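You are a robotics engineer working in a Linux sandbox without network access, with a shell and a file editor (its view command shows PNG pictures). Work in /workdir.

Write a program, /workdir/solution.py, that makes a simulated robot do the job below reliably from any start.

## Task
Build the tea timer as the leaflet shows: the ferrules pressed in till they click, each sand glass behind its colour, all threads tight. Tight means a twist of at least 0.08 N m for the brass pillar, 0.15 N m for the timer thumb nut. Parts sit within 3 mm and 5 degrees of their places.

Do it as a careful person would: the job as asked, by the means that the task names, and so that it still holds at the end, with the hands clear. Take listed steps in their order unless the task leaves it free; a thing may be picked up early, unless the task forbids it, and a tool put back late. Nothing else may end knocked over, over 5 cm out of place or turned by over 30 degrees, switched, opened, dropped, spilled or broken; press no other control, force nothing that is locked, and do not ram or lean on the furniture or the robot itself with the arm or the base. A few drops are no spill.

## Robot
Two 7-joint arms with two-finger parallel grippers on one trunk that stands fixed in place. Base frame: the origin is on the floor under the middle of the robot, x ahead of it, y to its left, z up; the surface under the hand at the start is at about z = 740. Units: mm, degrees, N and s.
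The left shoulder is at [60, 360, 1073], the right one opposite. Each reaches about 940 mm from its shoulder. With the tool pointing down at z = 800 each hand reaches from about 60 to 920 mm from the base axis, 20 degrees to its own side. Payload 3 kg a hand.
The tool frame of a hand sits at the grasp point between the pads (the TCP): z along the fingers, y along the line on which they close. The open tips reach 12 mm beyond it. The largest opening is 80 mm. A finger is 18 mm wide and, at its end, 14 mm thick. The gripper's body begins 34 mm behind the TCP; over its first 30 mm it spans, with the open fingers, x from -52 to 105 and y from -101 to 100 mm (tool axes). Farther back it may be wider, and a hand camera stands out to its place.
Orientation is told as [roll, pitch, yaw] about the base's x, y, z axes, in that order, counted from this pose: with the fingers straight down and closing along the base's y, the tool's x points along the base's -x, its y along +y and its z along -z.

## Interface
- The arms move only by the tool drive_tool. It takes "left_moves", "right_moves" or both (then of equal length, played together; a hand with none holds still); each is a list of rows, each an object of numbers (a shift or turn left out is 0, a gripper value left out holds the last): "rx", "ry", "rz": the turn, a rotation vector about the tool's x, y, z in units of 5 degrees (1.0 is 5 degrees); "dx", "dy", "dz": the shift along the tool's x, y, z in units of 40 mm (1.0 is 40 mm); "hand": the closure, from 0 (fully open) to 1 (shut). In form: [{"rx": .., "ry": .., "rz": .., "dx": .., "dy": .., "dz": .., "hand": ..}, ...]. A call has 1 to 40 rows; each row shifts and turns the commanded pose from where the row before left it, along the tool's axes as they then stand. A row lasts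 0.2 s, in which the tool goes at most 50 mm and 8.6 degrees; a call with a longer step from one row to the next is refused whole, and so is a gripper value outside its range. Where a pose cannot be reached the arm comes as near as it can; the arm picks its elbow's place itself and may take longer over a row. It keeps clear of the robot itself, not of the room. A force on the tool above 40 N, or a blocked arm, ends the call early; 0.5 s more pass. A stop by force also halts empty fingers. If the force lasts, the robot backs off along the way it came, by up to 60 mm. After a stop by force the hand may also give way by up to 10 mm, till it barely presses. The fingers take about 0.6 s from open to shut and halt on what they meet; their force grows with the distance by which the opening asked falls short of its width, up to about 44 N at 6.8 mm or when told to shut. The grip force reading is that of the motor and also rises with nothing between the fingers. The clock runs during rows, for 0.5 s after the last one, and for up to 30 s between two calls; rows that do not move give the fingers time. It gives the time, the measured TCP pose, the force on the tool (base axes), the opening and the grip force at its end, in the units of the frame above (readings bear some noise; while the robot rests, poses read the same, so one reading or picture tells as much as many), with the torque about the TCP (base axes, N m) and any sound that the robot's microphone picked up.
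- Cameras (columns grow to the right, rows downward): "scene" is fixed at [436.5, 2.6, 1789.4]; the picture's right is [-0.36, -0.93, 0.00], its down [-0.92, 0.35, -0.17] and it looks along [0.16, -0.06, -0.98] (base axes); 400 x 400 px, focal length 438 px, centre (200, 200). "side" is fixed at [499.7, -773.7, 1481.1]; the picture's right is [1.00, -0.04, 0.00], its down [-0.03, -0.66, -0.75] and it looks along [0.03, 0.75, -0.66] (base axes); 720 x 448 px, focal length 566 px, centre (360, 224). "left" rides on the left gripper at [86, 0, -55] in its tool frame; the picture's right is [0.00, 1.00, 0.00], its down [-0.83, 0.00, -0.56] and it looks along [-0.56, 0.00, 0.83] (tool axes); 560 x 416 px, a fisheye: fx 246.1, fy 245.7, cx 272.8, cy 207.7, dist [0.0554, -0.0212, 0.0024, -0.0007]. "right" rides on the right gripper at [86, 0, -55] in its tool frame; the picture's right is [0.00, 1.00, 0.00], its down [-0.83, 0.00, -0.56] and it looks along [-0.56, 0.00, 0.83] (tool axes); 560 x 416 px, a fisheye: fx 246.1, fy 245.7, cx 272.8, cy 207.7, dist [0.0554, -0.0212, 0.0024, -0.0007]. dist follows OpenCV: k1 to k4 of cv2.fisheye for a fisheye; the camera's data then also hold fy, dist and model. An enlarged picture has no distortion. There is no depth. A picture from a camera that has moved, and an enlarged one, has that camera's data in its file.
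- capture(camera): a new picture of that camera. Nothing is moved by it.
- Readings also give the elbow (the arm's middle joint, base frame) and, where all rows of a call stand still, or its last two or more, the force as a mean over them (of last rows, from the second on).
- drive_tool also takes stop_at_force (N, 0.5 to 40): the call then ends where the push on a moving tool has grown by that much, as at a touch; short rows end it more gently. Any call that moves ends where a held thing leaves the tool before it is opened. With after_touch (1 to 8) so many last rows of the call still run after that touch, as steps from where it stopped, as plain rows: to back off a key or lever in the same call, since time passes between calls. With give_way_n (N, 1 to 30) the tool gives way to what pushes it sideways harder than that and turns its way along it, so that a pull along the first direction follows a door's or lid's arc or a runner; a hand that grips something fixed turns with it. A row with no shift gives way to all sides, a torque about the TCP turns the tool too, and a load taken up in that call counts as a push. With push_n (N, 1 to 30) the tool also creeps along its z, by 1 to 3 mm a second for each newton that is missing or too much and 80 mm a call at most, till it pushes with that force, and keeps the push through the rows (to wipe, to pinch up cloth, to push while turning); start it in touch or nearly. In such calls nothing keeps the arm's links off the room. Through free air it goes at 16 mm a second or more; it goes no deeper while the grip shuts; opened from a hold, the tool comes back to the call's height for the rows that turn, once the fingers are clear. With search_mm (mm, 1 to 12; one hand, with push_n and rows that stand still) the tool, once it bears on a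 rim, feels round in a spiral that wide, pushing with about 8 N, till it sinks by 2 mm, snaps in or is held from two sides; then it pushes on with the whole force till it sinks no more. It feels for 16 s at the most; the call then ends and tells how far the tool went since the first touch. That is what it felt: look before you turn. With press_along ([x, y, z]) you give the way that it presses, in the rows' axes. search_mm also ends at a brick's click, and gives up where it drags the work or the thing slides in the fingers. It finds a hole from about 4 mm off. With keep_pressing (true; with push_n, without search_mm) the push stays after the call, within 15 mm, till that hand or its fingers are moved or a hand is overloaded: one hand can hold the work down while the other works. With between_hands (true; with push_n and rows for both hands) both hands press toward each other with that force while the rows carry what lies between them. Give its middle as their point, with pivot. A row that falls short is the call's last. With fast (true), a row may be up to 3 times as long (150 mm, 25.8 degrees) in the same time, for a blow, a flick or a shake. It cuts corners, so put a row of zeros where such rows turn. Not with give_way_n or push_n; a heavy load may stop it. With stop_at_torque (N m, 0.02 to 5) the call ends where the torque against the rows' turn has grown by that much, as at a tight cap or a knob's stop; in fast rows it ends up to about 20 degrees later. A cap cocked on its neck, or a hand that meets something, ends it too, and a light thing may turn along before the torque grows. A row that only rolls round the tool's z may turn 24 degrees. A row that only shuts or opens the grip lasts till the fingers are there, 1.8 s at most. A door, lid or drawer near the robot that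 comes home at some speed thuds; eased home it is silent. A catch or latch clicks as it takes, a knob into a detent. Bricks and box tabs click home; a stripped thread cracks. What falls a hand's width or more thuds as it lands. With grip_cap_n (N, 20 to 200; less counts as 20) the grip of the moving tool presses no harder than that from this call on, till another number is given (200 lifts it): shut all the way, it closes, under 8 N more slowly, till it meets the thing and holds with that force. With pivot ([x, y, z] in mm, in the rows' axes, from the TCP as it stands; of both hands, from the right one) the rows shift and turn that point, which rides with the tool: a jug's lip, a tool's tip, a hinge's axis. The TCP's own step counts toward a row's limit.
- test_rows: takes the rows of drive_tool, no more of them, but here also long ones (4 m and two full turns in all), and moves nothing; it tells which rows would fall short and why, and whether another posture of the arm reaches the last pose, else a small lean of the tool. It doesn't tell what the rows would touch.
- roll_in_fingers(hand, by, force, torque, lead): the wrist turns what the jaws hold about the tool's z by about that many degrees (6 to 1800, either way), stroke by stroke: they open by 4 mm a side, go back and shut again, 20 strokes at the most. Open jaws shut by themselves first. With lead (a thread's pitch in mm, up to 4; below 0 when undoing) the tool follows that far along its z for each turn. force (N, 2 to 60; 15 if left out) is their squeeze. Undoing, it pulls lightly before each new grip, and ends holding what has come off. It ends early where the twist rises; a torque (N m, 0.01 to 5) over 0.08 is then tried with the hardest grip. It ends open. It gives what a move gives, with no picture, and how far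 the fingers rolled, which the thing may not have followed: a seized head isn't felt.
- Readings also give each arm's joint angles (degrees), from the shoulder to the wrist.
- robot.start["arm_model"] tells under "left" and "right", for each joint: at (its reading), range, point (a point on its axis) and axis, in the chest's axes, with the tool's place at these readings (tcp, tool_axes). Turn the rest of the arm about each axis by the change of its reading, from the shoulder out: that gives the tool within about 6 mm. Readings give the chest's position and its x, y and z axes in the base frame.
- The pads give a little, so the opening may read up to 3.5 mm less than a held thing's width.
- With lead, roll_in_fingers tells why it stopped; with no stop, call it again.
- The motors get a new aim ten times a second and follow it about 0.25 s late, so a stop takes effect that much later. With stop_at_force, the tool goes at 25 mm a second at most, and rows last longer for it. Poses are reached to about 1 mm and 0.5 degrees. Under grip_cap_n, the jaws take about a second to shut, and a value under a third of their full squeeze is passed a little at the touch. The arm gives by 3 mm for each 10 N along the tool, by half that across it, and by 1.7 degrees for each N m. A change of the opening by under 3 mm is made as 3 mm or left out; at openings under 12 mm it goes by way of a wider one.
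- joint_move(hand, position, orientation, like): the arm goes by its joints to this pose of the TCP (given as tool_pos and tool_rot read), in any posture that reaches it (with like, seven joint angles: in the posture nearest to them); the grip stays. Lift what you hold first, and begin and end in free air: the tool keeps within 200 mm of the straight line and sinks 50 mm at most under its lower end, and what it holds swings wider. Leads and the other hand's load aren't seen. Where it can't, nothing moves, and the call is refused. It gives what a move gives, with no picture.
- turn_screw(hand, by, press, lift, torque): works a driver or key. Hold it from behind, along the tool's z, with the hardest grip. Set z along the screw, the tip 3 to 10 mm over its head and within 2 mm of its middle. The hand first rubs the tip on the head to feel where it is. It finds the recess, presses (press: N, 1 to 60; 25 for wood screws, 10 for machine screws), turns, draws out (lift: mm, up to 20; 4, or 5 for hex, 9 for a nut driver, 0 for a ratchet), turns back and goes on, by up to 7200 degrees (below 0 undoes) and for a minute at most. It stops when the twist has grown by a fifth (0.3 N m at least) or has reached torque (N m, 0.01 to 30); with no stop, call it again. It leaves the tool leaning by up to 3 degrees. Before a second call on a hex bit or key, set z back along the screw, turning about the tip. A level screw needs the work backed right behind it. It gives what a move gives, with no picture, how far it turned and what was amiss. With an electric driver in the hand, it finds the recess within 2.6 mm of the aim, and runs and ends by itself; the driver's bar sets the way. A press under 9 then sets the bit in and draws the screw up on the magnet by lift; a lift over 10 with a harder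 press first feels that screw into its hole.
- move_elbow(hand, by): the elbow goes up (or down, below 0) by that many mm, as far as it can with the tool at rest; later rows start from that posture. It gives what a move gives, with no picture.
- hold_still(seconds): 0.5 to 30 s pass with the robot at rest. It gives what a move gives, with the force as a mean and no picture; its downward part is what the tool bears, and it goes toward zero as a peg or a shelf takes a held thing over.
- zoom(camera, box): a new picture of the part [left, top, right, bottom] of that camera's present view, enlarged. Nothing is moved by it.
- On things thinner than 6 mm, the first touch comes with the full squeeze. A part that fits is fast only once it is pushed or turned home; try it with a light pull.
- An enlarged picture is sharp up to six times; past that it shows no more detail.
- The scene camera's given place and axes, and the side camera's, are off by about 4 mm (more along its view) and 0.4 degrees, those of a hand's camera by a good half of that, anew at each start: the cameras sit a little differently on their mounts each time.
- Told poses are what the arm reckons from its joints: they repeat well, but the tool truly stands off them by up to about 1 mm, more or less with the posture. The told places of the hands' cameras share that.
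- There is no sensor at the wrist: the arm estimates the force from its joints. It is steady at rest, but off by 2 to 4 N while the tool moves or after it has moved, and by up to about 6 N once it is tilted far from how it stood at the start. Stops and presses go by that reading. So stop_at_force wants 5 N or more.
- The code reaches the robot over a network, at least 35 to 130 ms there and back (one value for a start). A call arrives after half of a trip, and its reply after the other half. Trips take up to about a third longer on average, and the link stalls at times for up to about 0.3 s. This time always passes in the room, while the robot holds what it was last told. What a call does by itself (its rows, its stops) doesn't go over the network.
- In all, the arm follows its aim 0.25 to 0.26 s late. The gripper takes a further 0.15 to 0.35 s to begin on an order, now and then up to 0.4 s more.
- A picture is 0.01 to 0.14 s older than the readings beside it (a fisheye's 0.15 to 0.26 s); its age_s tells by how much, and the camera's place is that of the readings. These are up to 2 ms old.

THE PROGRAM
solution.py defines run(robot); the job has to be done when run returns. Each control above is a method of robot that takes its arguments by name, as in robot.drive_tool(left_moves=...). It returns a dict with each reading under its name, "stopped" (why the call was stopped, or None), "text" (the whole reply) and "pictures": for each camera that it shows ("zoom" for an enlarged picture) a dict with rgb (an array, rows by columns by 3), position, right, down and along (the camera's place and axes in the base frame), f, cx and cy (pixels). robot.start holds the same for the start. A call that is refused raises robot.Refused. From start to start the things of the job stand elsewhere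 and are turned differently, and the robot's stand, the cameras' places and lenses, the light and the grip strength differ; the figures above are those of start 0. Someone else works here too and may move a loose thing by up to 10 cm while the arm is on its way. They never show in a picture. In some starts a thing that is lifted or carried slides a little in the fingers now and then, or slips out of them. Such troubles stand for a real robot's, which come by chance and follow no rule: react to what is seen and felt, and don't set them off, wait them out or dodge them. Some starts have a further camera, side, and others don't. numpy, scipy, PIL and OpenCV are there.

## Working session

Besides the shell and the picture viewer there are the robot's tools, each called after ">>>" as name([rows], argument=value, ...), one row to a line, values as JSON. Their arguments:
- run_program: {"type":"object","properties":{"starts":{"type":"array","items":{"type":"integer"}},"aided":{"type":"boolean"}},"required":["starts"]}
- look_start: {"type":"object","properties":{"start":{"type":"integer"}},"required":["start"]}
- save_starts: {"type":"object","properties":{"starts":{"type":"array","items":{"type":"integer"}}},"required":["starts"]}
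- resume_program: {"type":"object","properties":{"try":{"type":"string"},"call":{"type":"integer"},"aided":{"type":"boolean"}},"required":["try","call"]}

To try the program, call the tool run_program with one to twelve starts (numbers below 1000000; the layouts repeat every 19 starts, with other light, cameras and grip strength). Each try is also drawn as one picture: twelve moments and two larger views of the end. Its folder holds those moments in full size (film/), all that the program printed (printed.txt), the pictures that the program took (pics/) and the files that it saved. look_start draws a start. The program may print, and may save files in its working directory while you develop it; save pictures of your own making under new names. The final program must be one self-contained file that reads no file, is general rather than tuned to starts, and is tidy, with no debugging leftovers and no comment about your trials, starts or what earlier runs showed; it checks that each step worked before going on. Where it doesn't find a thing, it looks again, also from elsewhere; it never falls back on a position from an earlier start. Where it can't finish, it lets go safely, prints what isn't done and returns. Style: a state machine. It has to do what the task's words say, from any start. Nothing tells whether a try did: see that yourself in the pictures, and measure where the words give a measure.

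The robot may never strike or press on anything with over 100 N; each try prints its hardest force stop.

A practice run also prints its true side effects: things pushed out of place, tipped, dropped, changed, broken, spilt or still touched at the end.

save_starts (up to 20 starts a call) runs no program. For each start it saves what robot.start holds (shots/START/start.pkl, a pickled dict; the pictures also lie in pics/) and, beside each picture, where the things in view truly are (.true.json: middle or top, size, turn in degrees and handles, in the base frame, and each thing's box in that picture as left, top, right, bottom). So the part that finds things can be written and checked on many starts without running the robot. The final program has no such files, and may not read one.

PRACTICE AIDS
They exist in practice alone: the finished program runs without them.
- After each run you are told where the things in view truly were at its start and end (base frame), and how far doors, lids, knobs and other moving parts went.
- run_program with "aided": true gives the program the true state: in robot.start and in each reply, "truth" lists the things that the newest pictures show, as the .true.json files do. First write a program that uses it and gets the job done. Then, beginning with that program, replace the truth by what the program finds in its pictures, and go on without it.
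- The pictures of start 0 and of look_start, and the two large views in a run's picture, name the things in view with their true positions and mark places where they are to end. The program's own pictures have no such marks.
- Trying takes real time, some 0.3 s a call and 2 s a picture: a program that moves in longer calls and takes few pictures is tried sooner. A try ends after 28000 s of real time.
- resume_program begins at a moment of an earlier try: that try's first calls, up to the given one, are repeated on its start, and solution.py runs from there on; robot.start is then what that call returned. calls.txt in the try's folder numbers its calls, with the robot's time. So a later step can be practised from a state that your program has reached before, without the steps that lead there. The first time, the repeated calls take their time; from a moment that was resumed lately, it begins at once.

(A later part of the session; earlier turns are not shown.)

```bash
cd /workdir; mkdir -p dev view; cat > dev/mont.py <<'E'
import pickle, numpy as np, cv2, json
S=[pickle.load(open(f'shots/{i}/start.pkl','rb')) for i in range(19)]
def mont(ims,cols):
    h,w=ims[0].shape[:2]
    rows=(len(ims)+cols-1)//cols
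    M=np.zeros((rows*h,cols*w,3),np.uint8)
    for i,im in enumerate(ims):
        M[i//cols*h:i//cols*h+h,i%cols*w:i%cols*w+w]=im
    return M
ims=[]
for i,s in enumerate(S):
    im=s['pictures']['scene']['rgb'][:,:,::-1].copy()
    cv2.putText(im,str(i),(5,20),0,0.7,(0,255,255),2)
    ims.append(im)
    print(i,list(s['pictures']),s['left_tool_pos'],s['right_tool_pos'],s['chest position'],s['pictures']['scene']['position'],s['pictures']['scene']['f'],s['pictures']['left']['f'],s['pictures']['scene']['rgb'].shape)
cv2.imwrite('view/scenes_a.png',mont(ims[:12],4))
cv2.imwrite('view/scenes_b.png',mont(ims[12:],4))
for i in range(19):
    T={}
    for c in S[i]['pictures']:
        for t in json.load(open(f'shots/{i}/pics/000_{c}.true.json'))['things']:
            T[(t['name'],tuple(t['centre']))]=t
    print('---',i)
    for k in sorted(T): 
        t=T[k]; print('  ',t['name'],t['centre'],t['size'],t['yaw'],t['foot_top_z'])
E
python3 dev/mont.py
```

```text
0 ['scene', 'right', 'left', 'side'] [562.0, 184.8, 1076.3] [555.8, -229.5, 1058.8] [0.0, -0.1, 1072.9] [ 436.5    2.6 1789.4] 437.6 246.1 (400, 400, 3)
1 ['scene', 'right', 'left', 'side'] [530.8, 168.4, 1076.6] [539.7, -235.7, 1086.7] [0.0, -0.2, 1072.9] [ 465.3 -200.6 1746.2] 421.0 246.1 (400, 400, 3)
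2 ['scene', 'right', 'left', 'side'] [473.4, 216.7, 1070.1] [564.1, -236.5, 1092.3] [-0.1, 0.1, 1073.2] [ 387.   148.3 1734.6] 397.5 246.1 (400, 400, 3)
3 ['scene', 'right', 'left', 'side'] [504.1, 206.1, 1024.5] [564.8, -174.3, 1085.2] [-0.0, -0.3, 1073.0] [ 723.9  233.3 1708.7] 484.6 246.1 (400, 400, 3)
4 ['scene', 'right', 'left', 'side'] [611.4, 243.9, 986.6] [578.7, -293.3, 1061.8] [0.0, -0.1, 1072.9] [ 207.4   86.5 1724.4] 408.1 246.1 (400, 400, 3)
5 ['scene', 'right', 'left', 'side'] [655.1, 228.2, 1067.8] [534.9, -212.4, 996.4] [0.1, 0.1, 1073.2] [ 607.1 -166.1 1789.4] 399.0 246.1 (400, 400, 3)
6 ['scene', 'right', 'left', 'side'] [536.1, 160.9, 1088.3] [497.3, -309.2, 1022.6] [-0.0, -0.1, 1073.0] [ 406.5  -45.7 1732.8] 407.2 246.1 (400, 400, 3)
7 ['scene', 'right', 'left', 'side'] [469.5, 334.7, 1036.5] [625.1, -25.6, 995.3] [-0.0, 0.0, 1073.0] [ 796.   369.5 1724.2] 527.7 246.1 (400, 400, 3)
8 ['scene', 'right', 'left', 'side'] [472.6, 295.5, 1007.7] [421.8, -572.5, 1086.4] [0.2, -0.0, 1073.0] [ 371.7  -38.6 1862.8] 413.6 246.1 (400, 400, 3)
9 ['scene', 'right', 'left', 'side'] [583.7, 288.2, 1007.7] [573.2, -185.8, 1064.3] [-0.0, 0.1, 1073.1] [ 599.3  -14.4 1809.3] 394.0 246.1 (400, 400, 3)
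10 ['scene', 'right', 'left', 'side'] [600.2, 223.6, 987.9] [525.8, -150.8, 1054.9] [-0.0, -0.0, 1073.1] [ 578.4  -50.6 1766.3] 435.2 246.1 (400, 400, 3)
11 ['scene', 'right', 'left', 'side'] [603.2, 277.5, 1020.2] [586.1, -222.0, 1083.3] [-0.1, 0.0, 1073.0] [ 933.2  -33.5 2069.3] 549.5 246.1 (400, 400, 3)
12 ['scene', 'right', 'left', 'side'] [462.9, 321.0, 1006.7] [636.3, -127.8, 1002.3] [0.0, -0.3, 1073.0] [ 496.2  284.8 1735.6] 415.2 246.1 (400, 400, 3)
13 ['scene', 'right', 'left', 'side'] [570.1, 336.3, 1042.2] [573.8, -96.9, 1003.3] [-0.1, 0.1, 1073.1] [ 842.3   87.3 1727. ] 371.5 246.1 (400, 400, 3)
14 ['scene', 'right', 'left', 'side'] [492.5, 206.5, 1044.8] [513.2, -218.1, 1004.0] [-0.0, 0.0, 1073.1] [ 436.3   73.3 1726.1] 329.1 246.1 (400, 400, 3)
15 ['scene', 'right', 'left', 'side'] [592.8, 345.8, 990.1] [601.8, -180.9, 1034.3] [-0.0, 0.0, 1073.1] [ 689.7  171.4 1757.8] 384.8 246.1 (400, 400, 3)
16 ['scene', 'right', 'left', 'side'] [626.0, 219.8, 1028.7] [562.3, -161.3, 1076.1] [-0.2, -0.2, 1072.8] [ 732.4  -48.4 1822.1] 405.8 246.1 (400, 400, 3)
17 ['scene', 'right', 'left', 'side'] [535.1, 279.9, 1044.6] [570.1, -155.2, 1061.5] [-0.1, 0.1, 1073.1] [ 510.6  123.4 1746.4] 364.6 246.1 (400, 400, 3)
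18 ['scene', 'right', 'left', 'side'] [610.5, 186.5, 992.3] [575.9, -258.4, 1048.6] [-0.2, 0.1, 1073.1] [ 407.8   20.  1724. ] 395.0 246.1 (400, 400, 3)
--- 0
   brass ferrule [479.0, 179.0, 749.0] [27.0, 27.0, 18.0] -159.0 [740.0, 758.0]
   brass ferrule [484.0, 86.0, 749.0] [27.0, 27.0, 18.0] 75.0 [740.0, 758.0]
   brass ferrule [609.0, 48.0, 749.0] [27.0, 27.0, 18.0] -77.0 [740.0, 758.0]
   brass pillar [755.0, -304.0, 804.0] [18.0, 18.0, 108.0] -67.0 [750.0, 858.0]
   brass pillar [786.0, -377.0, 804.0] [18.0, 18.0, 108.0] -67.0 [750.0, 858.0]
   glass holder [711.0, 87.0, 752.0] [170.0, 60.0, 24.0] -78.0 [740.0, 764.0]
   green sand glass [711.0, 87.0, 791.0] [20.0, 20.0, 90.0] -78.0 [746.0, 836.0]
   pillar board [770.0, -341.0, 750.0] [140.0, 70.0, 20.0] -67.0 [740.0, 760.0]
   red sand glass [699.0, 141.0, 791.0] [20.0, 20.0, 90.0] -78.0 [746.0, 836.0]
   timer base [484.0, -165.0, 756.0] [196.0, 80.0, 32.0] 138.0 [740.0, 772.0]
   timer thumb nut [555.0, -41.0, 748.0] [22.0, 22.0, 17.0] -106.0 [740.0, 757.0]
   timer thumb nut [679.0, -58.0, 748.0] [22.0, 22.0, 17.0] -147.0 [740.0, 757.0]
   walnut bar [721.0, -163.0, 747.0] [190.0, 36.0, 15.0] 33.0 [740.0, 755.0]
   yellow sand glass [722.0, 33.0, 791.0] [20.0, 20.0, 90.0] -78.0 [746.0, 836.0]
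--- 1
   brass ferrule [542.0, 140.0, 749.0] [27.0, 27.0, 18.0] -169.0 [740.0, 758.0]
   brass ferrule [653.0, 276.0, 749.0] [27.0, 27.0, 18.0] -87.0 [740.0, 758.0]
   brass ferrule [672.0, -24.0, 749.0] [27.0, 27.0, 18.0] -133.0 [740.0, 758.0]
   brass pillar [763.0, -234.0, 804.0] [18.0, 18.0, 108.0] -88.0 [750.0, 858.0]
   brass pillar [766.0, -314.0, 804.0] [18.0, 18.0, 108.0] -88.0 [750.0, 858.0]
   glass holder [734.0, 99.0, 752.0] [170.0, 60.0, 24.0] -100.0 [740.0, 764.0]
   green sand glass [734.0, 99.0, 791.0] [20.0, 20.0, 90.0] -100.0 [746.0, 836.0]
   pillar board [764.0, -274.0, 750.0] [140.0, 70.0, 20.0] -88.0 [740.0, 760.0]
   red sand glass [743.0, 153.0, 791.0] [20.0, 20.0, 90.0] -100.0 [746.0, 836.0]
   timer base [505.0, -101.0, 756.0] [196.0, 80.0, 32.0] 0.0 [740.0, 772.0]
   timer thumb nut [513.0, -310.0, 748.0] [22.0, 22.0, 17.0] 158.0 [740.0, 757.0]
   timer thumb nut [637.0, -164.0, 748.0] [22.0, 22.0, 17.0] 90.0 [740.0, 757.0]
   walnut bar [749.0, -89.0, 747.0] [190.0, 36.0, 15.0] -178.0 [740.0, 755.0]
   yellow sand glass [725.0, 45.0, 791.0] [20.0, 20.0, 90.0] -100.0 [746.0, 836.0]
--- 2
   brass ferrule [506.0, 151.0, 749.0] [27.0, 27.0, 18.0] 89.0 [740.0, 758.0]
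   brass ferrule [535.0, -2.0, 749.0] [27.0, 27.0, 18.0] -126.0 [740.0, 758.0]
   brass ferrule [636.0, 86.0, 749.0] [27.0, 27.0, 18.0] -70.0 [740.0, 758.0]
   brass pillar [741.0, -373.0, 804.0] [18.0, 18.0, 108.0] -109.0 [750.0, 858.0]
   brass pillar [767.0, -298.0, 804.0] [18.0, 18.0, 108.0] -109.0 [750.0, 858.0]
   glass holder [762.0, 198.0, 752.0] [170.0, 60.0, 24.0] -115.0 [740.0, 764.0]
   green sand glass [762.0, 198.0, 791.0] [20.0, 20.0, 90.0] -115.0 [746.0, 836.0]
   pillar board [754.0, -335.0, 750.0] [140.0, 70.0, 20.0] -109.0 [740.0, 760.0]
   red sand glass [786.0, 248.0, 791.0] [20.0, 20.0, 90.0] -115.0 [746.0, 836.0]
   timer base [732.0, -83.0, 756.0] [196.0, 80.0, 32.0] 149.0 [740.0, 772.0]
   timer thumb nut [493.0, -62.0, 748.0] [22.0, 22.0, 17.0] -18.0 [740.0, 757.0]
   timer thumb nut [605.0, -384.0, 748.0] [22.0, 22.0, 17.0] -118.0 [740.0, 757.0]
   walnut bar [484.0, -185.0, 747.0] [190.0, 36.0, 15.0] -21.0 [740.0, 755.0]
   yellow sand glass [739.0, 148.0, 791.0] [20.0, 20.0, 90.0] -115.0 [746.0, 836.0]
--- 3
   brass ferrule [544.0, 163.0, 749.0] [27.0, 27.0, 18.0] -8.0 [740.0, 758.0]
   brass ferrule [581.0, 309.0, 749.0] [27.0, 27.0, 18.0] -63.0 [740.0, 758.0]
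   brass ferrule [598.0, 50.0, 749.0] [27.0, 27.0, 18.0] -93.0 [740.0, 758.0]
   brass pillar [650.0, -167.0, 804.0] [18.0, 18.0, 108.0] -83.0 [750.0, 858.0]
   brass pillar [661.0, -246.0, 804.0] [18.0, 18.0, 108.0] -83.0 [750.0, 858.0]
   glass holder [686.0, 163.0, 752.0] [170.0, 60.0, 24.0] -77.0 [740.0, 764.0]
   green sand glass [686.0, 163.0, 791.0] [20.0, 20.0, 90.0] -77.0 [746.0, 836.0]
   pillar board [655.0, -207.0, 750.0] [140.0, 70.0, 20.0] -83.0 [740.0, 760.0]
   red sand glass [673.0, 217.0, 791.0] [20.0, 20.0, 90.0] -77.0 [746.0, 836.0]
   timer base [575.0, -41.0, 756.0] [196.0, 80.0, 32.0] -12.0 [740.0, 772.0]
   timer thumb nut [641.0, -328.0, 748.0] [22.0, 22.0, 17.0] -27.0 [740.0, 757.0]
   timer thumb nut [754.0, -161.0, 748.0] [22.0, 22.0, 17.0] 9.0 [740.0, 757.0]
   walnut bar [388.0, -198.0, 747.0] [190.0, 36.0, 15.0] -2.0 [740.0, 755.0]
   yellow sand glass [698.0, 110.0, 791.0] [20.0, 20.0, 90.0] -77.0 [746.0, 836.0]
--- 4
   brass ferrule [466.0, 0.0, 749.0] [27.0, 27.0, 18.0] -61.0 [740.0, 758.0]
   brass ferrule [583.0, 24.0, 749.0] [27.0, 27.0, 18.0] 6.0 [740.0, 758.0]
   brass ferrule [604.0, 104.0, 749.0] [27.0, 27.0, 18.0] -68.0 [740.0, 758.0]
   brass pillar [650.0, -355.0, 804.0] [18.0, 18.0, 108.0] -54.0 [750.0, 858.0]
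   brass pillar [698.0, -420.0, 804.0] [18.0, 18.0, 108.0] -54.0 [750.0, 858.0]
   glass holder [716.0, 118.0, 752.0] [170.0, 60.0, 24.0] -74.0 [740.0, 764.0]
   green sand glass [716.0, 118.0, 791.0] [20.0, 20.0, 90.0] -74.0 [746.0, 836.0]
   leaflet [896.0, -93.0, 873.0] [420.0, 193.0, 265.0] -88.0 [740.0, 1005.0]
   pillar board [674.0, -387.0, 750.0] [140.0, 70.0, 20.0] -54.0 [740.0, 760.0]
   red sand glass [701.0, 171.0, 791.0] [20.0, 20.0, 90.0] -74.0 [746.0, 836.0]
   timer base [663.0, -157.0, 756.0] [196.0, 80.0, 32.0] -73.0 [740.0, 772.0]
   timer thumb nut [409.0, -11.0, 748.0] [22.0, 22.0, 17.0] -93.0 [740.0, 757.0]
   timer thumb nut [547.0, -285.0, 748.0] [22.0, 22.0, 17.0] 169.0 [740.0, 757.0]
   walnut bar [368.0, -299.0, 747.0] [190.0, 36.0, 15.0] 75.0 [740.0, 755.0]
   yellow sand glass [732.0, 65.0, 791.0] [20.0, 20.0, 90.0] -74.0 [746.0, 836.0]
--- 5
   brass ferrule [551.0, 248.0, 749.0] [27.0, 27.0, 18.0] 74.0 [740.0, 758.0]
   brass ferrule [609.0, 105.0, 749.0] [27.0, 27.0, 18.0] -87.0 [740.0, 758.0]
   brass ferrule [644.0, 40.0, 749.0] [27.0, 27.0, 18.0] -113.0 [740.0, 758.0]
   brass pillar [728.0, -207.0, 804.0] [18.0, 18.0, 108.0] -51.0 [750.0, 858.0]
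   brass pillar [779.0, -269.0, 804.0] [18.0, 18.0, 108.0] -51.0 [750.0, 858.0]
   glass holder [835.0, 159.0, 752.0] [170.0, 60.0, 24.0] -67.0 [740.0, 764.0]
   green sand glass [835.0, 159.0, 791.0] [20.0, 20.0, 90.0] -67.0 [746.0, 836.0]
   leaflet [955.0, -191.0, 873.0] [420.0, 193.0, 265.0] -88.0 [740.0, 1005.0]
   pillar board [754.0, -238.0, 750.0] [140.0, 70.0, 20.0] -51.0 [740.0, 760.0]
   red sand glass [814.0, 210.0, 791.0] [20.0, 20.0, 90.0] -67.0 [746.0, 836.0]
   timer base [729.0, -53.0, 756.0] [196.0, 80.0, 32.0] -176.0 [740.0, 772.0]
   timer thumb nut [543.0, -23.0, 748.0] [22.0, 22.0, 17.0] 167.0 [740.0, 757.0]
   timer thumb nut [583.0, -67.0, 748.0] [22.0, 22.0, 17.0] -97.0 [740.0, 757.0]
   walnut bar [505.0, -193.0, 747.0] [190.0, 36.0, 15.0] 2.0 [740.0, 755.0]
   yellow sand glass [856.0, 108.0, 791.0] [20.0, 20.0, 90.0] -67.0 [746.0, 836.0]
--- 6
   brass ferrule [534.0, -39.0, 749.0] [27.0, 27.0, 18.0] -128.0 [740.0, 758.0]
   brass ferrule [565.0, 174.0, 749.0] [27.0, 27.0, 18.0] 155.0 [740.0, 758.0]
   brass ferrule [603.0, 100.0, 749.0] [27.0, 27.0, 18.0] -82.0 [740.0, 758.0]
   brass pillar [764.0, -242.0, 804.0] [18.0, 18.0, 108.0] -74.0 [750.0, 858.0]
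   brass pillar [786.0, -319.0, 804.0] [18.0, 18.0, 108.0] -74.0 [750.0, 858.0]
   glass holder [719.0, 157.0, 752.0] [170.0, 60.0, 24.0] -98.0 [740.0, 764.0]
   green sand glass [719.0, 157.0, 791.0] [20.0, 20.0, 90.0] -98.0 [746.0, 836.0]
   pillar board [775.0, -280.0, 750.0] [140.0, 70.0, 20.0] -74.0 [740.0, 760.0]
   red sand glass [726.0, 212.0, 791.0] [20.0, 20.0, 90.0] -98.0 [746.0, 836.0]
   timer base [723.0, -75.0, 756.0] [196.0, 80.0, 32.0] 76.0 [740.0, 772.0]
   timer thumb nut [621.0, -405.0, 748.0] [22.0, 22.0, 17.0] 90.0 [740.0, 757.0]
   timer thumb nut [636.0, -215.0, 748.0] [22.0, 22.0, 17.0] 168.0 [740.0, 757.0]
   walnut bar [526.0, -196.0, 747.0] [190.0, 36.0, 15.0] -50.0 [740.0, 755.0]
   yellow sand glass [711.0, 103.0, 791.0] [20.0, 20.0, 90.0] -98.0 [746.0, 836.0]
--- 7
   brass ferrule [468.0, 358.0, 749.0] [27.0, 27.0, 18.0] -89.0 [740.0, 758.0]
   brass ferrule [478.0, 161.0, 749.0] [27.0, 27.0, 18.0] -46.0 [740.0, 758.0]
   brass ferrule [521.0, 265.0, 749.0] [27.0, 27.0, 18.0] 124.0 [740.0, 758.0]
   brass pillar [734.0, -61.0, 804.0] [18.0, 18.0, 108.0] -102.0 [750.0, 858.0]
   brass pillar [751.0, 18.0, 804.0] [18.0, 18.0, 108.0] -102.0 [750.0, 858.0]
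   glass holder [661.0, 369.0, 752.0] [170.0, 60.0, 24.0] -104.0 [740.0, 764.0]
   green sand glass [661.0, 369.0, 791.0] [20.0, 20.0, 90.0] -104.0 [746.0, 836.0]
   leaflet [919.0, 50.0, 873.0] [420.0, 193.0, 265.0] -91.0 [740.0, 1005.0]
   pillar board [742.0, -21.0, 750.0] [140.0, 70.0, 20.0] -102.0 [740.0, 760.0]
   red sand glass [674.0, 422.0, 791.0] [20.0, 20.0, 90.0] -104.0 [746.0, 836.0]
   timer base [630.0, 76.0, 756.0] [196.0, 80.0, 32.0] -86.0 [740.0, 772.0]
   timer thumb nut [489.0, 101.0, 748.0] [22.0, 22.0, 17.0] -17.0 [740.0, 757.0]
   timer thumb nut [641.0, 246.0, 748.0] [22.0, 22.0, 17.0] -75.0 [740.0, 757.0]
   walnut bar [433.0, -17.0, 747.0] [190.0, 36.0, 15.0] -16.0 [740.0, 755.0]
   yellow sand glass [648.0, 315.0, 791.0] [20.0, 20.0, 90.0] -104.0 [746.0, 836.0]
--- 8
   brass ferrule [482.0, 145.0, 749.0] [27.0, 27.0, 18.0] 80.0 [740.0, 758.0]
   brass ferrule [580.0, 256.0, 749.0] [27.0, 27.0, 18.0] 2.0 [740.0, 758.0]
   brass ferrule [647.0, 208.0, 749.0] [27.0, 27.0, 18.0] -99.0 [740.0, 758.0]
   brass pillar [758.0, -180.0, 804.0] [18.0, 18.0, 108.0] -75.0 [750.0, 858.0]
   brass pillar [778.0, -257.0, 804.0] [18.0, 18.0, 108.0] -75.0 [750.0, 858.0]
   caddy [500.0, -830.0, 775.0] [50.0, 50.0, 70.0] 0.0 [740.0, 810.0]
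   glass holder [739.0, 290.0, 752.0] [170.0, 60.0, 24.0] -66.0 [740.0, 764.0]
   green sand glass [739.0, 290.0, 791.0] [20.0, 20.0, 90.0] -66.0 [746.0, 836.0]
   red sand glass [717.0, 341.0, 791.0] [20.0, 20.0, 90.0] -66.0 [746.0, 836.0]
   timer base [654.0, 107.0, 756.0] [196.0, 80.0, 32.0] 2.0 [740.0, 772.0]
   timer thumb nut [723.0, -53.0, 748.0] [22.0, 22.0, 17.0] 69.0 [740.0, 757.0]
   timer thumb nut [823.0, 40.0, 748.0] [22.0, 22.0, 17.0] -120.0 [740.0, 757.0]
   walnut bar [543.0, -144.0, 747.0] [190.0, 36.0, 15.0] -72.0 [740.0, 755.0]
   yellow sand glass [761.0, 240.0, 791.0] [20.0, 20.0, 90.0] -66.0 [746.0, 836.0]
--- 9
   brass ferrule [534.0, 20.0, 749.0] [27.0, 27.0, 18.0] 18.0 [740.0, 758.0]
   brass ferrule [588.0, 107.0, 749.0] [27.0, 27.0, 18.0] -58.0 [740.0, 758.0]
   brass ferrule [675.0, 291.0, 749.0] [27.0, 27.0, 18.0] -123.0 [740.0, 758.0]
   brass pillar [784.0, -197.0, 804.0] [18.0, 18.0, 108.0] -91.0 [750.0, 858.0]
   brass pillar [784.0, -117.0, 804.0] [18.0, 18.0, 108.0] -91.0 [750.0, 858.0]
   glass holder [713.0, 150.0, 752.0] [170.0, 60.0, 24.0] -69.0 [740.0, 764.0]
   green sand glass [713.0, 150.0, 791.0] [20.0, 20.0, 90.0] -69.0 [746.0, 836.0]
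   pillar board [784.0, -157.0, 750.0] [140.0, 70.0, 20.0] -91.0 [740.0, 760.0]
   red sand glass [694.0, 201.0, 791.0] [20.0, 20.0, 90.0] -69.0 [746.0, 836.0]
   timer base [440.0, 95.0, 756.0] [196.0, 80.0, 32.0] 90.0 [740.0, 772.0]
   timer thumb nut [623.0, -49.0, 748.0] [22.0, 22.0, 17.0] 17.0 [740.0, 757.0]
   timer thumb nut [734.0, -42.0, 748.0] [22.0, 22.0, 17.0] 11.0 [740.0, 757.0]
   walnut bar [683.0, -285.0, 747.0] [190.0, 36.0, 15.0] 90.0 [740.0, 755.0]
   yellow sand glass [733.0, 98.0, 791.0] [20.0, 20.0, 90.0] -69.0 [746.0, 836.0]
--- 10
   brass ferrule [543.0, 186.0, 749.0] [27.0, 27.0, 18.0] -78.0 [740.0, 758.0]
   brass ferrule [657.0, 141.0, 749.0] [27.0, 27.0, 18.0] -118.0 [740.0, 758.0]
   brass ferrule [667.0, 219.0, 749.0] [27.0, 27.0, 18.0] 57.0 [740.0, 758.0]
   brass pillar [786.0, -294.0, 804.0] [18.0, 18.0, 108.0] -105.0 [750.0, 858.0]
   brass pillar [807.0, -217.0, 804.0] [18.0, 18.0, 108.0] -105.0 [750.0, 858.0]
   glass holder [776.0, 250.0, 752.0] [170.0, 60.0, 24.0] -107.0 [740.0, 764.0]
   green sand glass [776.0, 250.0, 791.0] [20.0, 20.0, 90.0] -107.0 [746.0, 836.0]
   pillar board [797.0, -255.0, 750.0] [140.0, 70.0, 20.0] -105.0 [740.0, 760.0]
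   red sand glass [793.0, 303.0, 791.0] [20.0, 20.0, 90.0] -107.0 [746.0, 836.0]
   timer base [687.0, 25.0, 756.0] [196.0, 80.0, 32.0] -10.0 [740.0, 772.0]
   timer thumb nut [598.0, -210.0, 748.0] [22.0, 22.0, 17.0] 31.0 [740.0, 757.0]
   timer thumb nut [627.0, -308.0, 748.0] [22.0, 22.0, 17.0] -117.0 [740.0, 757.0]
   walnut bar [701.0, -208.0, 747.0] [190.0, 36.0, 15.0] 88.0 [740.0, 755.0]
   yellow sand glass [760.0, 198.0, 791.0] [20.0, 20.0, 90.0] -107.0 [746.0, 836.0]
--- 11
   brass ferrule [490.0, 204.0, 749.0] [27.0, 27.0, 18.0] -91.0 [740.0, 758.0]
   brass ferrule [529.0, 74.0, 749.0] [27.0, 27.0, 18.0] -178.0 [740.0, 758.0]
   brass ferrule [581.0, 245.0, 749.0] [27.0, 27.0, 18.0] -6.0 [740.0, 758.0]
   brass pillar [706.0, -171.0, 804.0] [18.0, 18.0, 108.0] -86.0 [750.0, 858.0]
   brass pillar [712.0, -251.0, 804.0] [18.0, 18.0, 108.0] -86.0 [750.0, 858.0]
   glass holder [691.0, 309.0, 752.0] [170.0, 60.0, 24.0] -129.0 [740.0, 764.0]
   green sand glass [691.0, 309.0, 791.0] [20.0, 20.0, 90.0] -129.0 [746.0, 836.0]
   leaflet [898.0, -60.0, 873.0] [420.0, 193.0, 265.0] -83.0 [740.0, 1005.0]
   pillar board [709.0, -211.0, 750.0] [140.0, 70.0, 20.0] -86.0 [740.0, 760.0]
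   red sand glass [725.0, 352.0, 791.0] [20.0, 20.0, 90.0] -129.0 [746.0, 836.0]
   timer base [454.0, -89.0, 756.0] [196.0, 80.0, 32.0] 10.0 [740.0, 772.0]
   timer thumb nut [559.0, -279.0, 748.0] [22.0, 22.0, 17.0] -155.0 [740.0, 757.0]
   timer thumb nut [729.0, -11.0, 748.0] [22.0, 22.0, 17.0] -33.0 [740.0, 757.0]
   walnut bar [608.0, -145.0, 747.0] [190.0, 36.0, 15.0] 97.0 [740.0, 755.0]
   yellow sand glass [656.0, 266.0, 791.0] [20.0, 20.0, 90.0] -129.0 [746.0, 836.0]
--- 12
   brass ferrule [551.0, 272.0, 749.0] [27.0, 27.0, 18.0] -100.0 [740.0, 758.0]
   brass ferrule [608.0, 168.0, 749.0] [27.0, 27.0, 18.0] -141.0 [740.0, 758.0]
   brass ferrule [676.0, 170.0, 749.0] [27.0, 27.0, 18.0] -113.0 [740.0, 758.0]
   brass pillar [789.0, -85.0, 804.0] [18.0, 18.0, 108.0] -55.0 [750.0, 858.0]
   brass pillar [835.0, -150.0, 804.0] [18.0, 18.0, 108.0] -55.0 [750.0, 858.0]
   glass holder [784.0, 286.0, 752.0] [170.0, 60.0, 24.0] -96.0 [740.0, 764.0]
   green sand glass [784.0, 286.0, 791.0] [20.0, 20.0, 90.0] -96.0 [746.0, 836.0]
   pillar board [812.0, -117.0, 750.0] [140.0, 70.0, 20.0] -55.0 [740.0, 760.0]
   red sand glass [790.0, 340.0, 791.0] [20.0, 20.0, 90.0] -96.0 [746.0, 836.0]
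   timer base [620.0, 44.0, 756.0] [196.0, 80.0, 32.0] 169.0 [740.0, 772.0]
   timer thumb nut [532.0, -168.0, 748.0] [22.0, 22.0, 17.0] -14.0 [740.0, 757.0]
   timer thumb nut [688.0, -96.0, 748.0] [22.0, 22.0, 17.0] 169.0 [740.0, 757.0]
   walnut bar [753.0, -302.0, 747.0] [190.0, 36.0, 15.0] 4.0 [740.0, 755.0]
   yellow sand glass [778.0, 231.0, 791.0] [20.0, 20.0, 90.0] -96.0 [746.0, 836.0]
--- 13
   brass ferrule [437.0, 226.0, 749.0] [27.0, 27.0, 18.0] -79.0 [740.0, 758.0]
   brass ferrule [488.0, 217.0, 749.0] [27.0, 27.0, 18.0] -61.0 [740.0, 758.0]
   brass ferrule [680.0, 198.0, 749.0] [27.0, 27.0, 18.0] -89.0 [740.0, 758.0]
   brass pillar [645.0, -194.0, 804.0] [18.0, 18.0, 108.0] -98.0 [750.0, 858.0]
   brass pillar [656.0, -114.0, 804.0] [18.0, 18.0, 108.0] -98.0 [750.0, 858.0]
   glass holder [651.0, 321.0, 752.0] [170.0, 60.0, 24.0] -81.0 [740.0, 764.0]
   green sand glass [651.0, 321.0, 791.0] [20.0, 20.0, 90.0] -81.0 [746.0, 836.0]
   leaflet [934.0, 51.0, 873.0] [420.0, 193.0, 265.0] -88.0 [740.0, 1005.0]
   pillar board [650.0, -154.0, 750.0] [140.0, 70.0, 20.0] -98.0 [740.0, 760.0]
   red sand glass [642.0, 375.0, 791.0] [20.0, 20.0, 90.0] -81.0 [746.0, 836.0]
   timer base [689.0, 50.0, 756.0] [196.0, 80.0, 32.0] 75.0 [740.0, 772.0]
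   timer thumb nut [503.0, -62.0, 748.0] [22.0, 22.0, 17.0] 113.0 [740.0, 757.0]
   timer thumb nut [540.0, 43.0, 748.0] [22.0, 22.0, 17.0] 58.0 [740.0, 757.0]
   walnut bar [501.0, -267.0, 747.0] [190.0, 36.0, 15.0] -101.0 [740.0, 755.0]
   yellow sand glass [659.0, 267.0, 791.0] [20.0, 20.0, 90.0] -81.0 [746.0, 836.0]
--- 14
   brass ferrule [503.0, 118.0, 749.0] [27.0, 27.0, 18.0] -79.0 [740.0, 758.0]
   brass ferrule [558.0, 105.0, 749.0] [27.0, 27.0, 18.0] -108.0 [740.0, 758.0]
   brass ferrule [586.0, 191.0, 749.0] [27.0, 27.0, 18.0] -44.0 [740.0, 758.0]
   brass pillar [605.0, -241.0, 804.0] [18.0, 18.0, 108.0] -65.0 [750.0, 858.0]
   brass pillar [639.0, -314.0, 804.0] [18.0, 18.0, 108.0] -65.0 [750.0, 858.0]
   glass holder [728.0, 203.0, 752.0] [170.0, 60.0, 24.0] -73.0 [740.0, 764.0]
   green sand glass [728.0, 203.0, 791.0] [20.0, 20.0, 90.0] -73.0 [746.0, 836.0]
   pillar board [622.0, -278.0, 750.0] [140.0, 70.0, 20.0] -65.0 [740.0, 760.0]
   red sand glass [712.0, 255.0, 791.0] [20.0, 20.0, 90.0] -73.0 [746.0, 836.0]
   timer base [694.0, -39.0, 756.0] [196.0, 80.0, 32.0] 51.0 [740.0, 772.0]
   timer thumb nut [722.0, -363.0, 748.0] [22.0, 22.0, 17.0] -92.0 [740.0, 757.0]
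   timer thumb nut [774.0, -193.0, 748.0] [22.0, 22.0, 17.0] 138.0 [740.0, 757.0]
   walnut bar [501.0, -39.0, 747.0] [190.0, 36.0, 15.0] 109.0 [740.0, 755.0]
   yellow sand glass [744.0, 150.0, 791.0] [20.0, 20.0, 90.0] -73.0 [746.0, 836.0]
--- 15
   brass ferrule [475.0, 273.0, 749.0] [27.0, 27.0, 18.0] -94.0 [740.0, 758.0]
   brass ferrule [551.0, 133.0, 749.0] [27.0, 27.0, 18.0] 118.0 [740.0, 758.0]
   brass ferrule [640.0, 101.0, 749.0] [27.0, 27.0, 18.0] -85.0 [740.0, 758.0]
   brass pillar [715.0, -241.0, 804.0] [18.0, 18.0, 108.0] -66.0 [750.0, 858.0]
   brass pillar [748.0, -314.0, 804.0] [18.0, 18.0, 108.0] -66.0 [750.0, 858.0]
   glass holder [718.0, 250.0, 752.0] [170.0, 60.0, 24.0] -70.0 [740.0, 764.0]
   green sand glass [718.0, 250.0, 791.0] [20.0, 20.0, 90.0] -70.0 [746.0, 836.0]
   leaflet [926.0, 37.0, 873.0] [420.0, 193.0, 265.0] -84.0 [740.0, 1005.0]
   pillar board [731.0, -277.0, 750.0] [140.0, 70.0, 20.0] -66.0 [740.0, 760.0]
   red sand glass [699.0, 301.0, 791.0] [20.0, 20.0, 90.0] -70.0 [746.0, 836.0]
   timer base [503.0, -6.0, 756.0] [196.0, 80.0, 32.0] 3.0 [740.0, 772.0]
   timer thumb nut [506.0, -168.0, 748.0] [22.0, 22.0, 17.0] 86.0 [740.0, 757.0]
   timer thumb nut [539.0, -87.0, 748.0] [22.0, 22.0, 17.0] 37.0 [740.0, 757.0]
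   walnut bar [619.0, -300.0, 747.0] [190.0, 36.0, 15.0] -92.0 [740.0, 755.0]
   yellow sand glass [736.0, 198.0, 791.0] [20.0, 20.0, 90.0] -70.0 [746.0, 836.0]
--- 16
   brass ferrule [396.0, 181.0, 749.0] [27.0, 27.0, 18.0] 157.0 [740.0, 758.0]
   brass ferrule [565.0, 122.0, 749.0] [27.0, 27.0, 18.0] 44.0 [740.0, 758.0]
   brass ferrule [624.0, 29.0, 749.0] [27.0, 27.0, 18.0] -113.0 [740.0, 758.0]
   brass pillar [662.0, -346.0, 804.0] [18.0, 18.0, 108.0] -97.0 [750.0, 858.0]
   brass pillar [672.0, -267.0, 804.0] [18.0, 18.0, 108.0] -97.0 [750.0, 858.0]
   glass holder [685.0, 168.0, 752.0] [170.0, 60.0, 24.0] -85.0 [740.0, 764.0]
   green sand glass [685.0, 168.0, 791.0] [20.0, 20.0, 90.0] -85.0 [746.0, 836.0]
   leaflet [916.0, 69.0, 873.0] [420.0, 193.0, 265.0] -78.0 [740.0, 1005.0]
   pillar board [667.0, -306.0, 750.0] [140.0, 70.0, 20.0] -97.0 [740.0, 760.0]
   red sand glass [680.0, 223.0, 791.0] [20.0, 20.0, 90.0] -85.0 [746.0, 836.0]
   timer base [570.0, -87.0, 756.0] [196.0, 80.0, 32.0] -168.0 [740.0, 772.0]
   timer thumb nut [374.0, -120.0, 748.0] [22.0, 22.0, 17.0] -162.0 [740.0, 757.0]
   timer thumb nut [494.0, 24.0, 748.0] [22.0, 22.0, 17.0] 91.0 [740.0, 757.0]
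   walnut bar [776.0, -389.0, 747.0] [190.0, 36.0, 15.0] -86.0 [740.0, 755.0]
   yellow sand glass [690.0, 113.0, 791.0] [20.0, 20.0, 90.0] -85.0 [746.0, 836.0]
--- 17
   brass ferrule [564.0, 105.0, 749.0] [27.0, 27.0, 18.0] -88.0 [740.0, 758.0]
   brass ferrule [585.0, 275.0, 749.0] [27.0, 27.0, 18.0] -117.0 [740.0, 758.0]
   brass ferrule [662.0, 186.0, 749.0] [27.0, 27.0, 18.0] -97.0 [740.0, 758.0]
   brass pillar [794.0, -295.0, 804.0] [18.0, 18.0, 108.0] -114.0 [750.0, 858.0]
   brass pillar [826.0, -222.0, 804.0] [18.0, 18.0, 108.0] -114.0 [750.0, 858.0]
   glass holder [819.0, 131.0, 752.0] [170.0, 60.0, 24.0] -114.0 [740.0, 764.0]
   green sand glass [819.0, 131.0, 791.0] [20.0, 20.0, 90.0] -114.0 [746.0, 836.0]
   pillar board [810.0, -258.0, 750.0] [140.0, 70.0, 20.0] -114.0 [740.0, 760.0]
   red sand glass [842.0, 181.0, 791.0] [20.0, 20.0, 90.0] -114.0 [746.0, 836.0]
   timer base [770.0, -50.0, 756.0] [196.0, 80.0, 32.0] -172.0 [740.0, 772.0]
   timer thumb nut [548.0, -61.0, 748.0] [22.0, 22.0, 17.0] 10.0 [740.0, 757.0]
   timer thumb nut [701.0, 80.0, 748.0] [22.0, 22.0, 17.0] 162.0 [740.0, 757.0]
   walnut bar [552.0, -196.0, 747.0] [190.0, 36.0, 15.0] 16.0 [740.0, 755.0]
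   yellow sand glass [796.0, 81.0, 791.0] [20.0, 20.0, 90.0] -114.0 [746.0, 836.0]
--- 18
   brass ferrule [497.0, 135.0, 749.0] [27.0, 27.0, 18.0] 116.0 [740.0, 758.0]
   brass ferrule [519.0, -6.0, 749.0] [27.0, 27.0, 18.0] -64.0 [740.0, 758.0]
   brass ferrule [609.0, 38.0, 749.0] [27.0, 27.0, 18.0] 124.0 [740.0, 758.0]
   brass pillar [795.0, -327.0, 804.0] [18.0, 18.0, 108.0] -86.0 [750.0, 858.0]
   brass pillar [801.0, -407.0, 804.0] [18.0, 18.0, 108.0] -86.0 [750.0, 858.0]
   glass holder [731.0, 56.0, 752.0] [170.0, 60.0, 24.0] -98.0 [740.0, 764.0]
   green sand glass [731.0, 56.0, 791.0] [20.0, 20.0, 90.0] -98.0 [746.0, 836.0]
   pillar board [798.0, -367.0, 750.0] [140.0, 70.0, 20.0] -86.0 [740.0, 760.0]
   red sand glass [738.0, 110.0, 791.0] [20.0, 20.0, 90.0] -98.0 [746.0, 836.0]
   timer base [706.0, -190.0, 756.0] [196.0, 80.0, 32.0] 24.0 [740.0, 772.0]
   timer thumb nut [512.0, -100.0, 748.0] [22.0, 22.0, 17.0] 172.0 [740.0, 757.0]
   timer thumb nut [620.0, -41.0, 748.0] [22.0, 22.0, 17.0] 141.0 [740.0, 757.0]
   walnut bar [517.0, -366.0, 747.0] [190.0, 36.0, 15.0] -98.0 [740.0, 755.0]
   yellow sand glass [723.0, 1.0, 791.0] [20.0, 20.0, 90.0] -98.0 [746.0, 836.0]
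```

View /workdir/view/scenes_a.png

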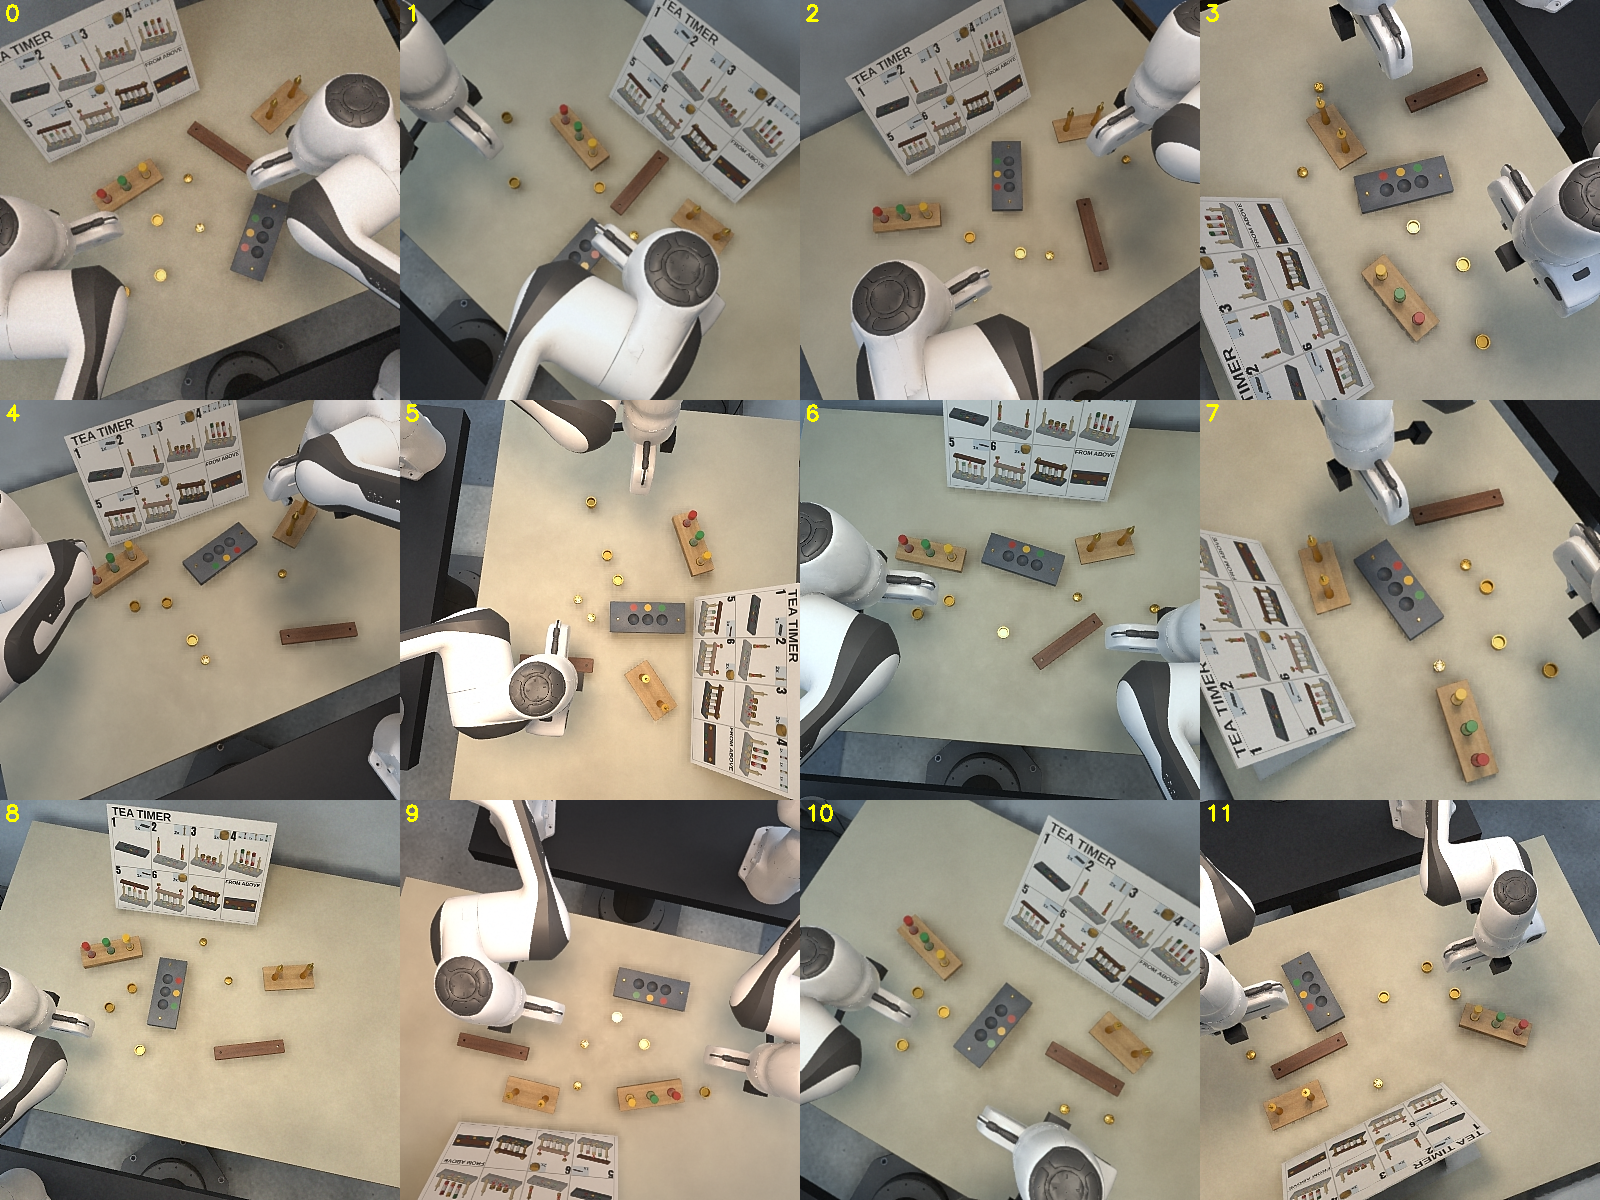

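View /workdir/view/scenes_b.png

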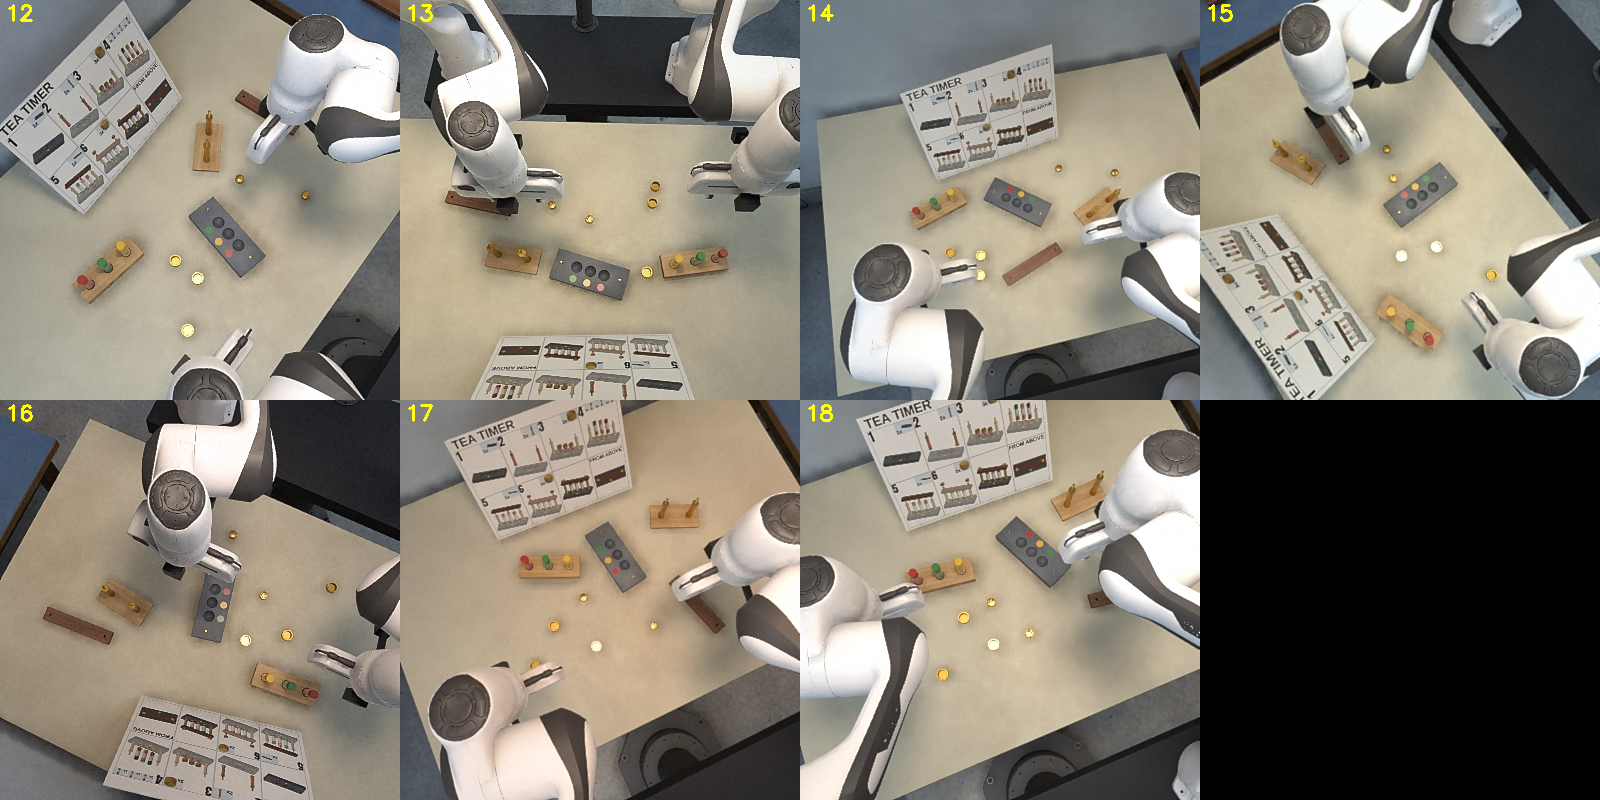

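```bash
cd /workdir; cat > solution.py <<'E'
import numpy as np, cv2, pickle
from scipy.spatial.transform import Rotation as Rot
R0=np.diag([-1.,1,-1])
def rmat(rpy): return Rot.from_euler('xyz',rpy,degrees=True).as_matrix()@R0
def project(c,P):
    d=np.atleast_2d(P)-c['position']
    x,y,z=d@c['right'],d@c['down'],d@c['along']
    if c.get('model')=='fisheye':
        r=np.hypot(x,y)+1e-9; th=np.arctan2(r,z); k=c['dist']
        td=th*(1+k[0]*th**2+k[1]*th**4+k[2]*th**6+k[3]*th**8)
        return np.stack([c['cx']+c['f']*td*x/r,c['cy']+c['fy']*td*y/r],-1)
    return np.stack([c['cx']+c['f']*x/z,c['cy']+c['f']*y/z],-1)
def run(robot):
    T=robot.start['truth']
    print(T)
    print([a for a in dir(robot) if not a.startswith('_')])
    def jm(h,p,o):
        r=robot.joint_move(hand=h,position=p,orientation=o); print(r['text']); return r
    jm('left',[400,560,1050],[0,0,0])
    jm('right',[400,-560,1050],[0,0,0])
    r=robot.capture(camera='scene'); print(r['text'])
    c=r['pictures']['scene']
    for box in ([100,0,280,130],[100,10,195,80],[185,10,280,80],[100,60,195,130],[185,60,280,130],[135,150,205,235],[70,125,150,180],[250,150,325,200]):
        r=robot.zoom(camera='scene',box=box); z=r['pictures']['zoom']; print(box,{k:(v if k!='rgb' else v.shape) for k,v in z.items()})
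    print(r['text'])
    # close looks
    jm('left',[700,290,930],[0,0,0])
    r=robot.capture(camera='left'); print(r['text'])
    for box in ([180,100,380,250],[230,150,330,250]):
        r=robot.zoom(camera='left',box=box); z=r['pictures']['zoom']; print(box,{k:(v if k!='rgb' else v.shape) for k,v in z.items()})
    jm('left',[600,107,870],[0,0,0])
    r=robot.capture(camera='left')
    r=robot.zoom(camera='left',box=[200,100,350,280])
    jm('left',[580,256,800],[0,0,0])
    r=robot.capture(camera='left')
    r=robot.zoom(camera='left',box=[220,160,330,280])
    jm('left',[400,560,1050],[0,0,0])
    jm('right',[700,-220,930],[0,0,0])
    r=robot.capture(camera='right')
    r=robot.zoom(camera='right',box=[180,100,380,280])
    jm('right',[723,-53,800],[0,0,0])
    r=robot.capture(camera='right')
    r=robot.zoom(camera='right',box=[220,160,330,280])
    jm('right',[543,-144,850],[0,0,0])
    r=robot.capture(camera='right')
E
```

```text
(no output)
```

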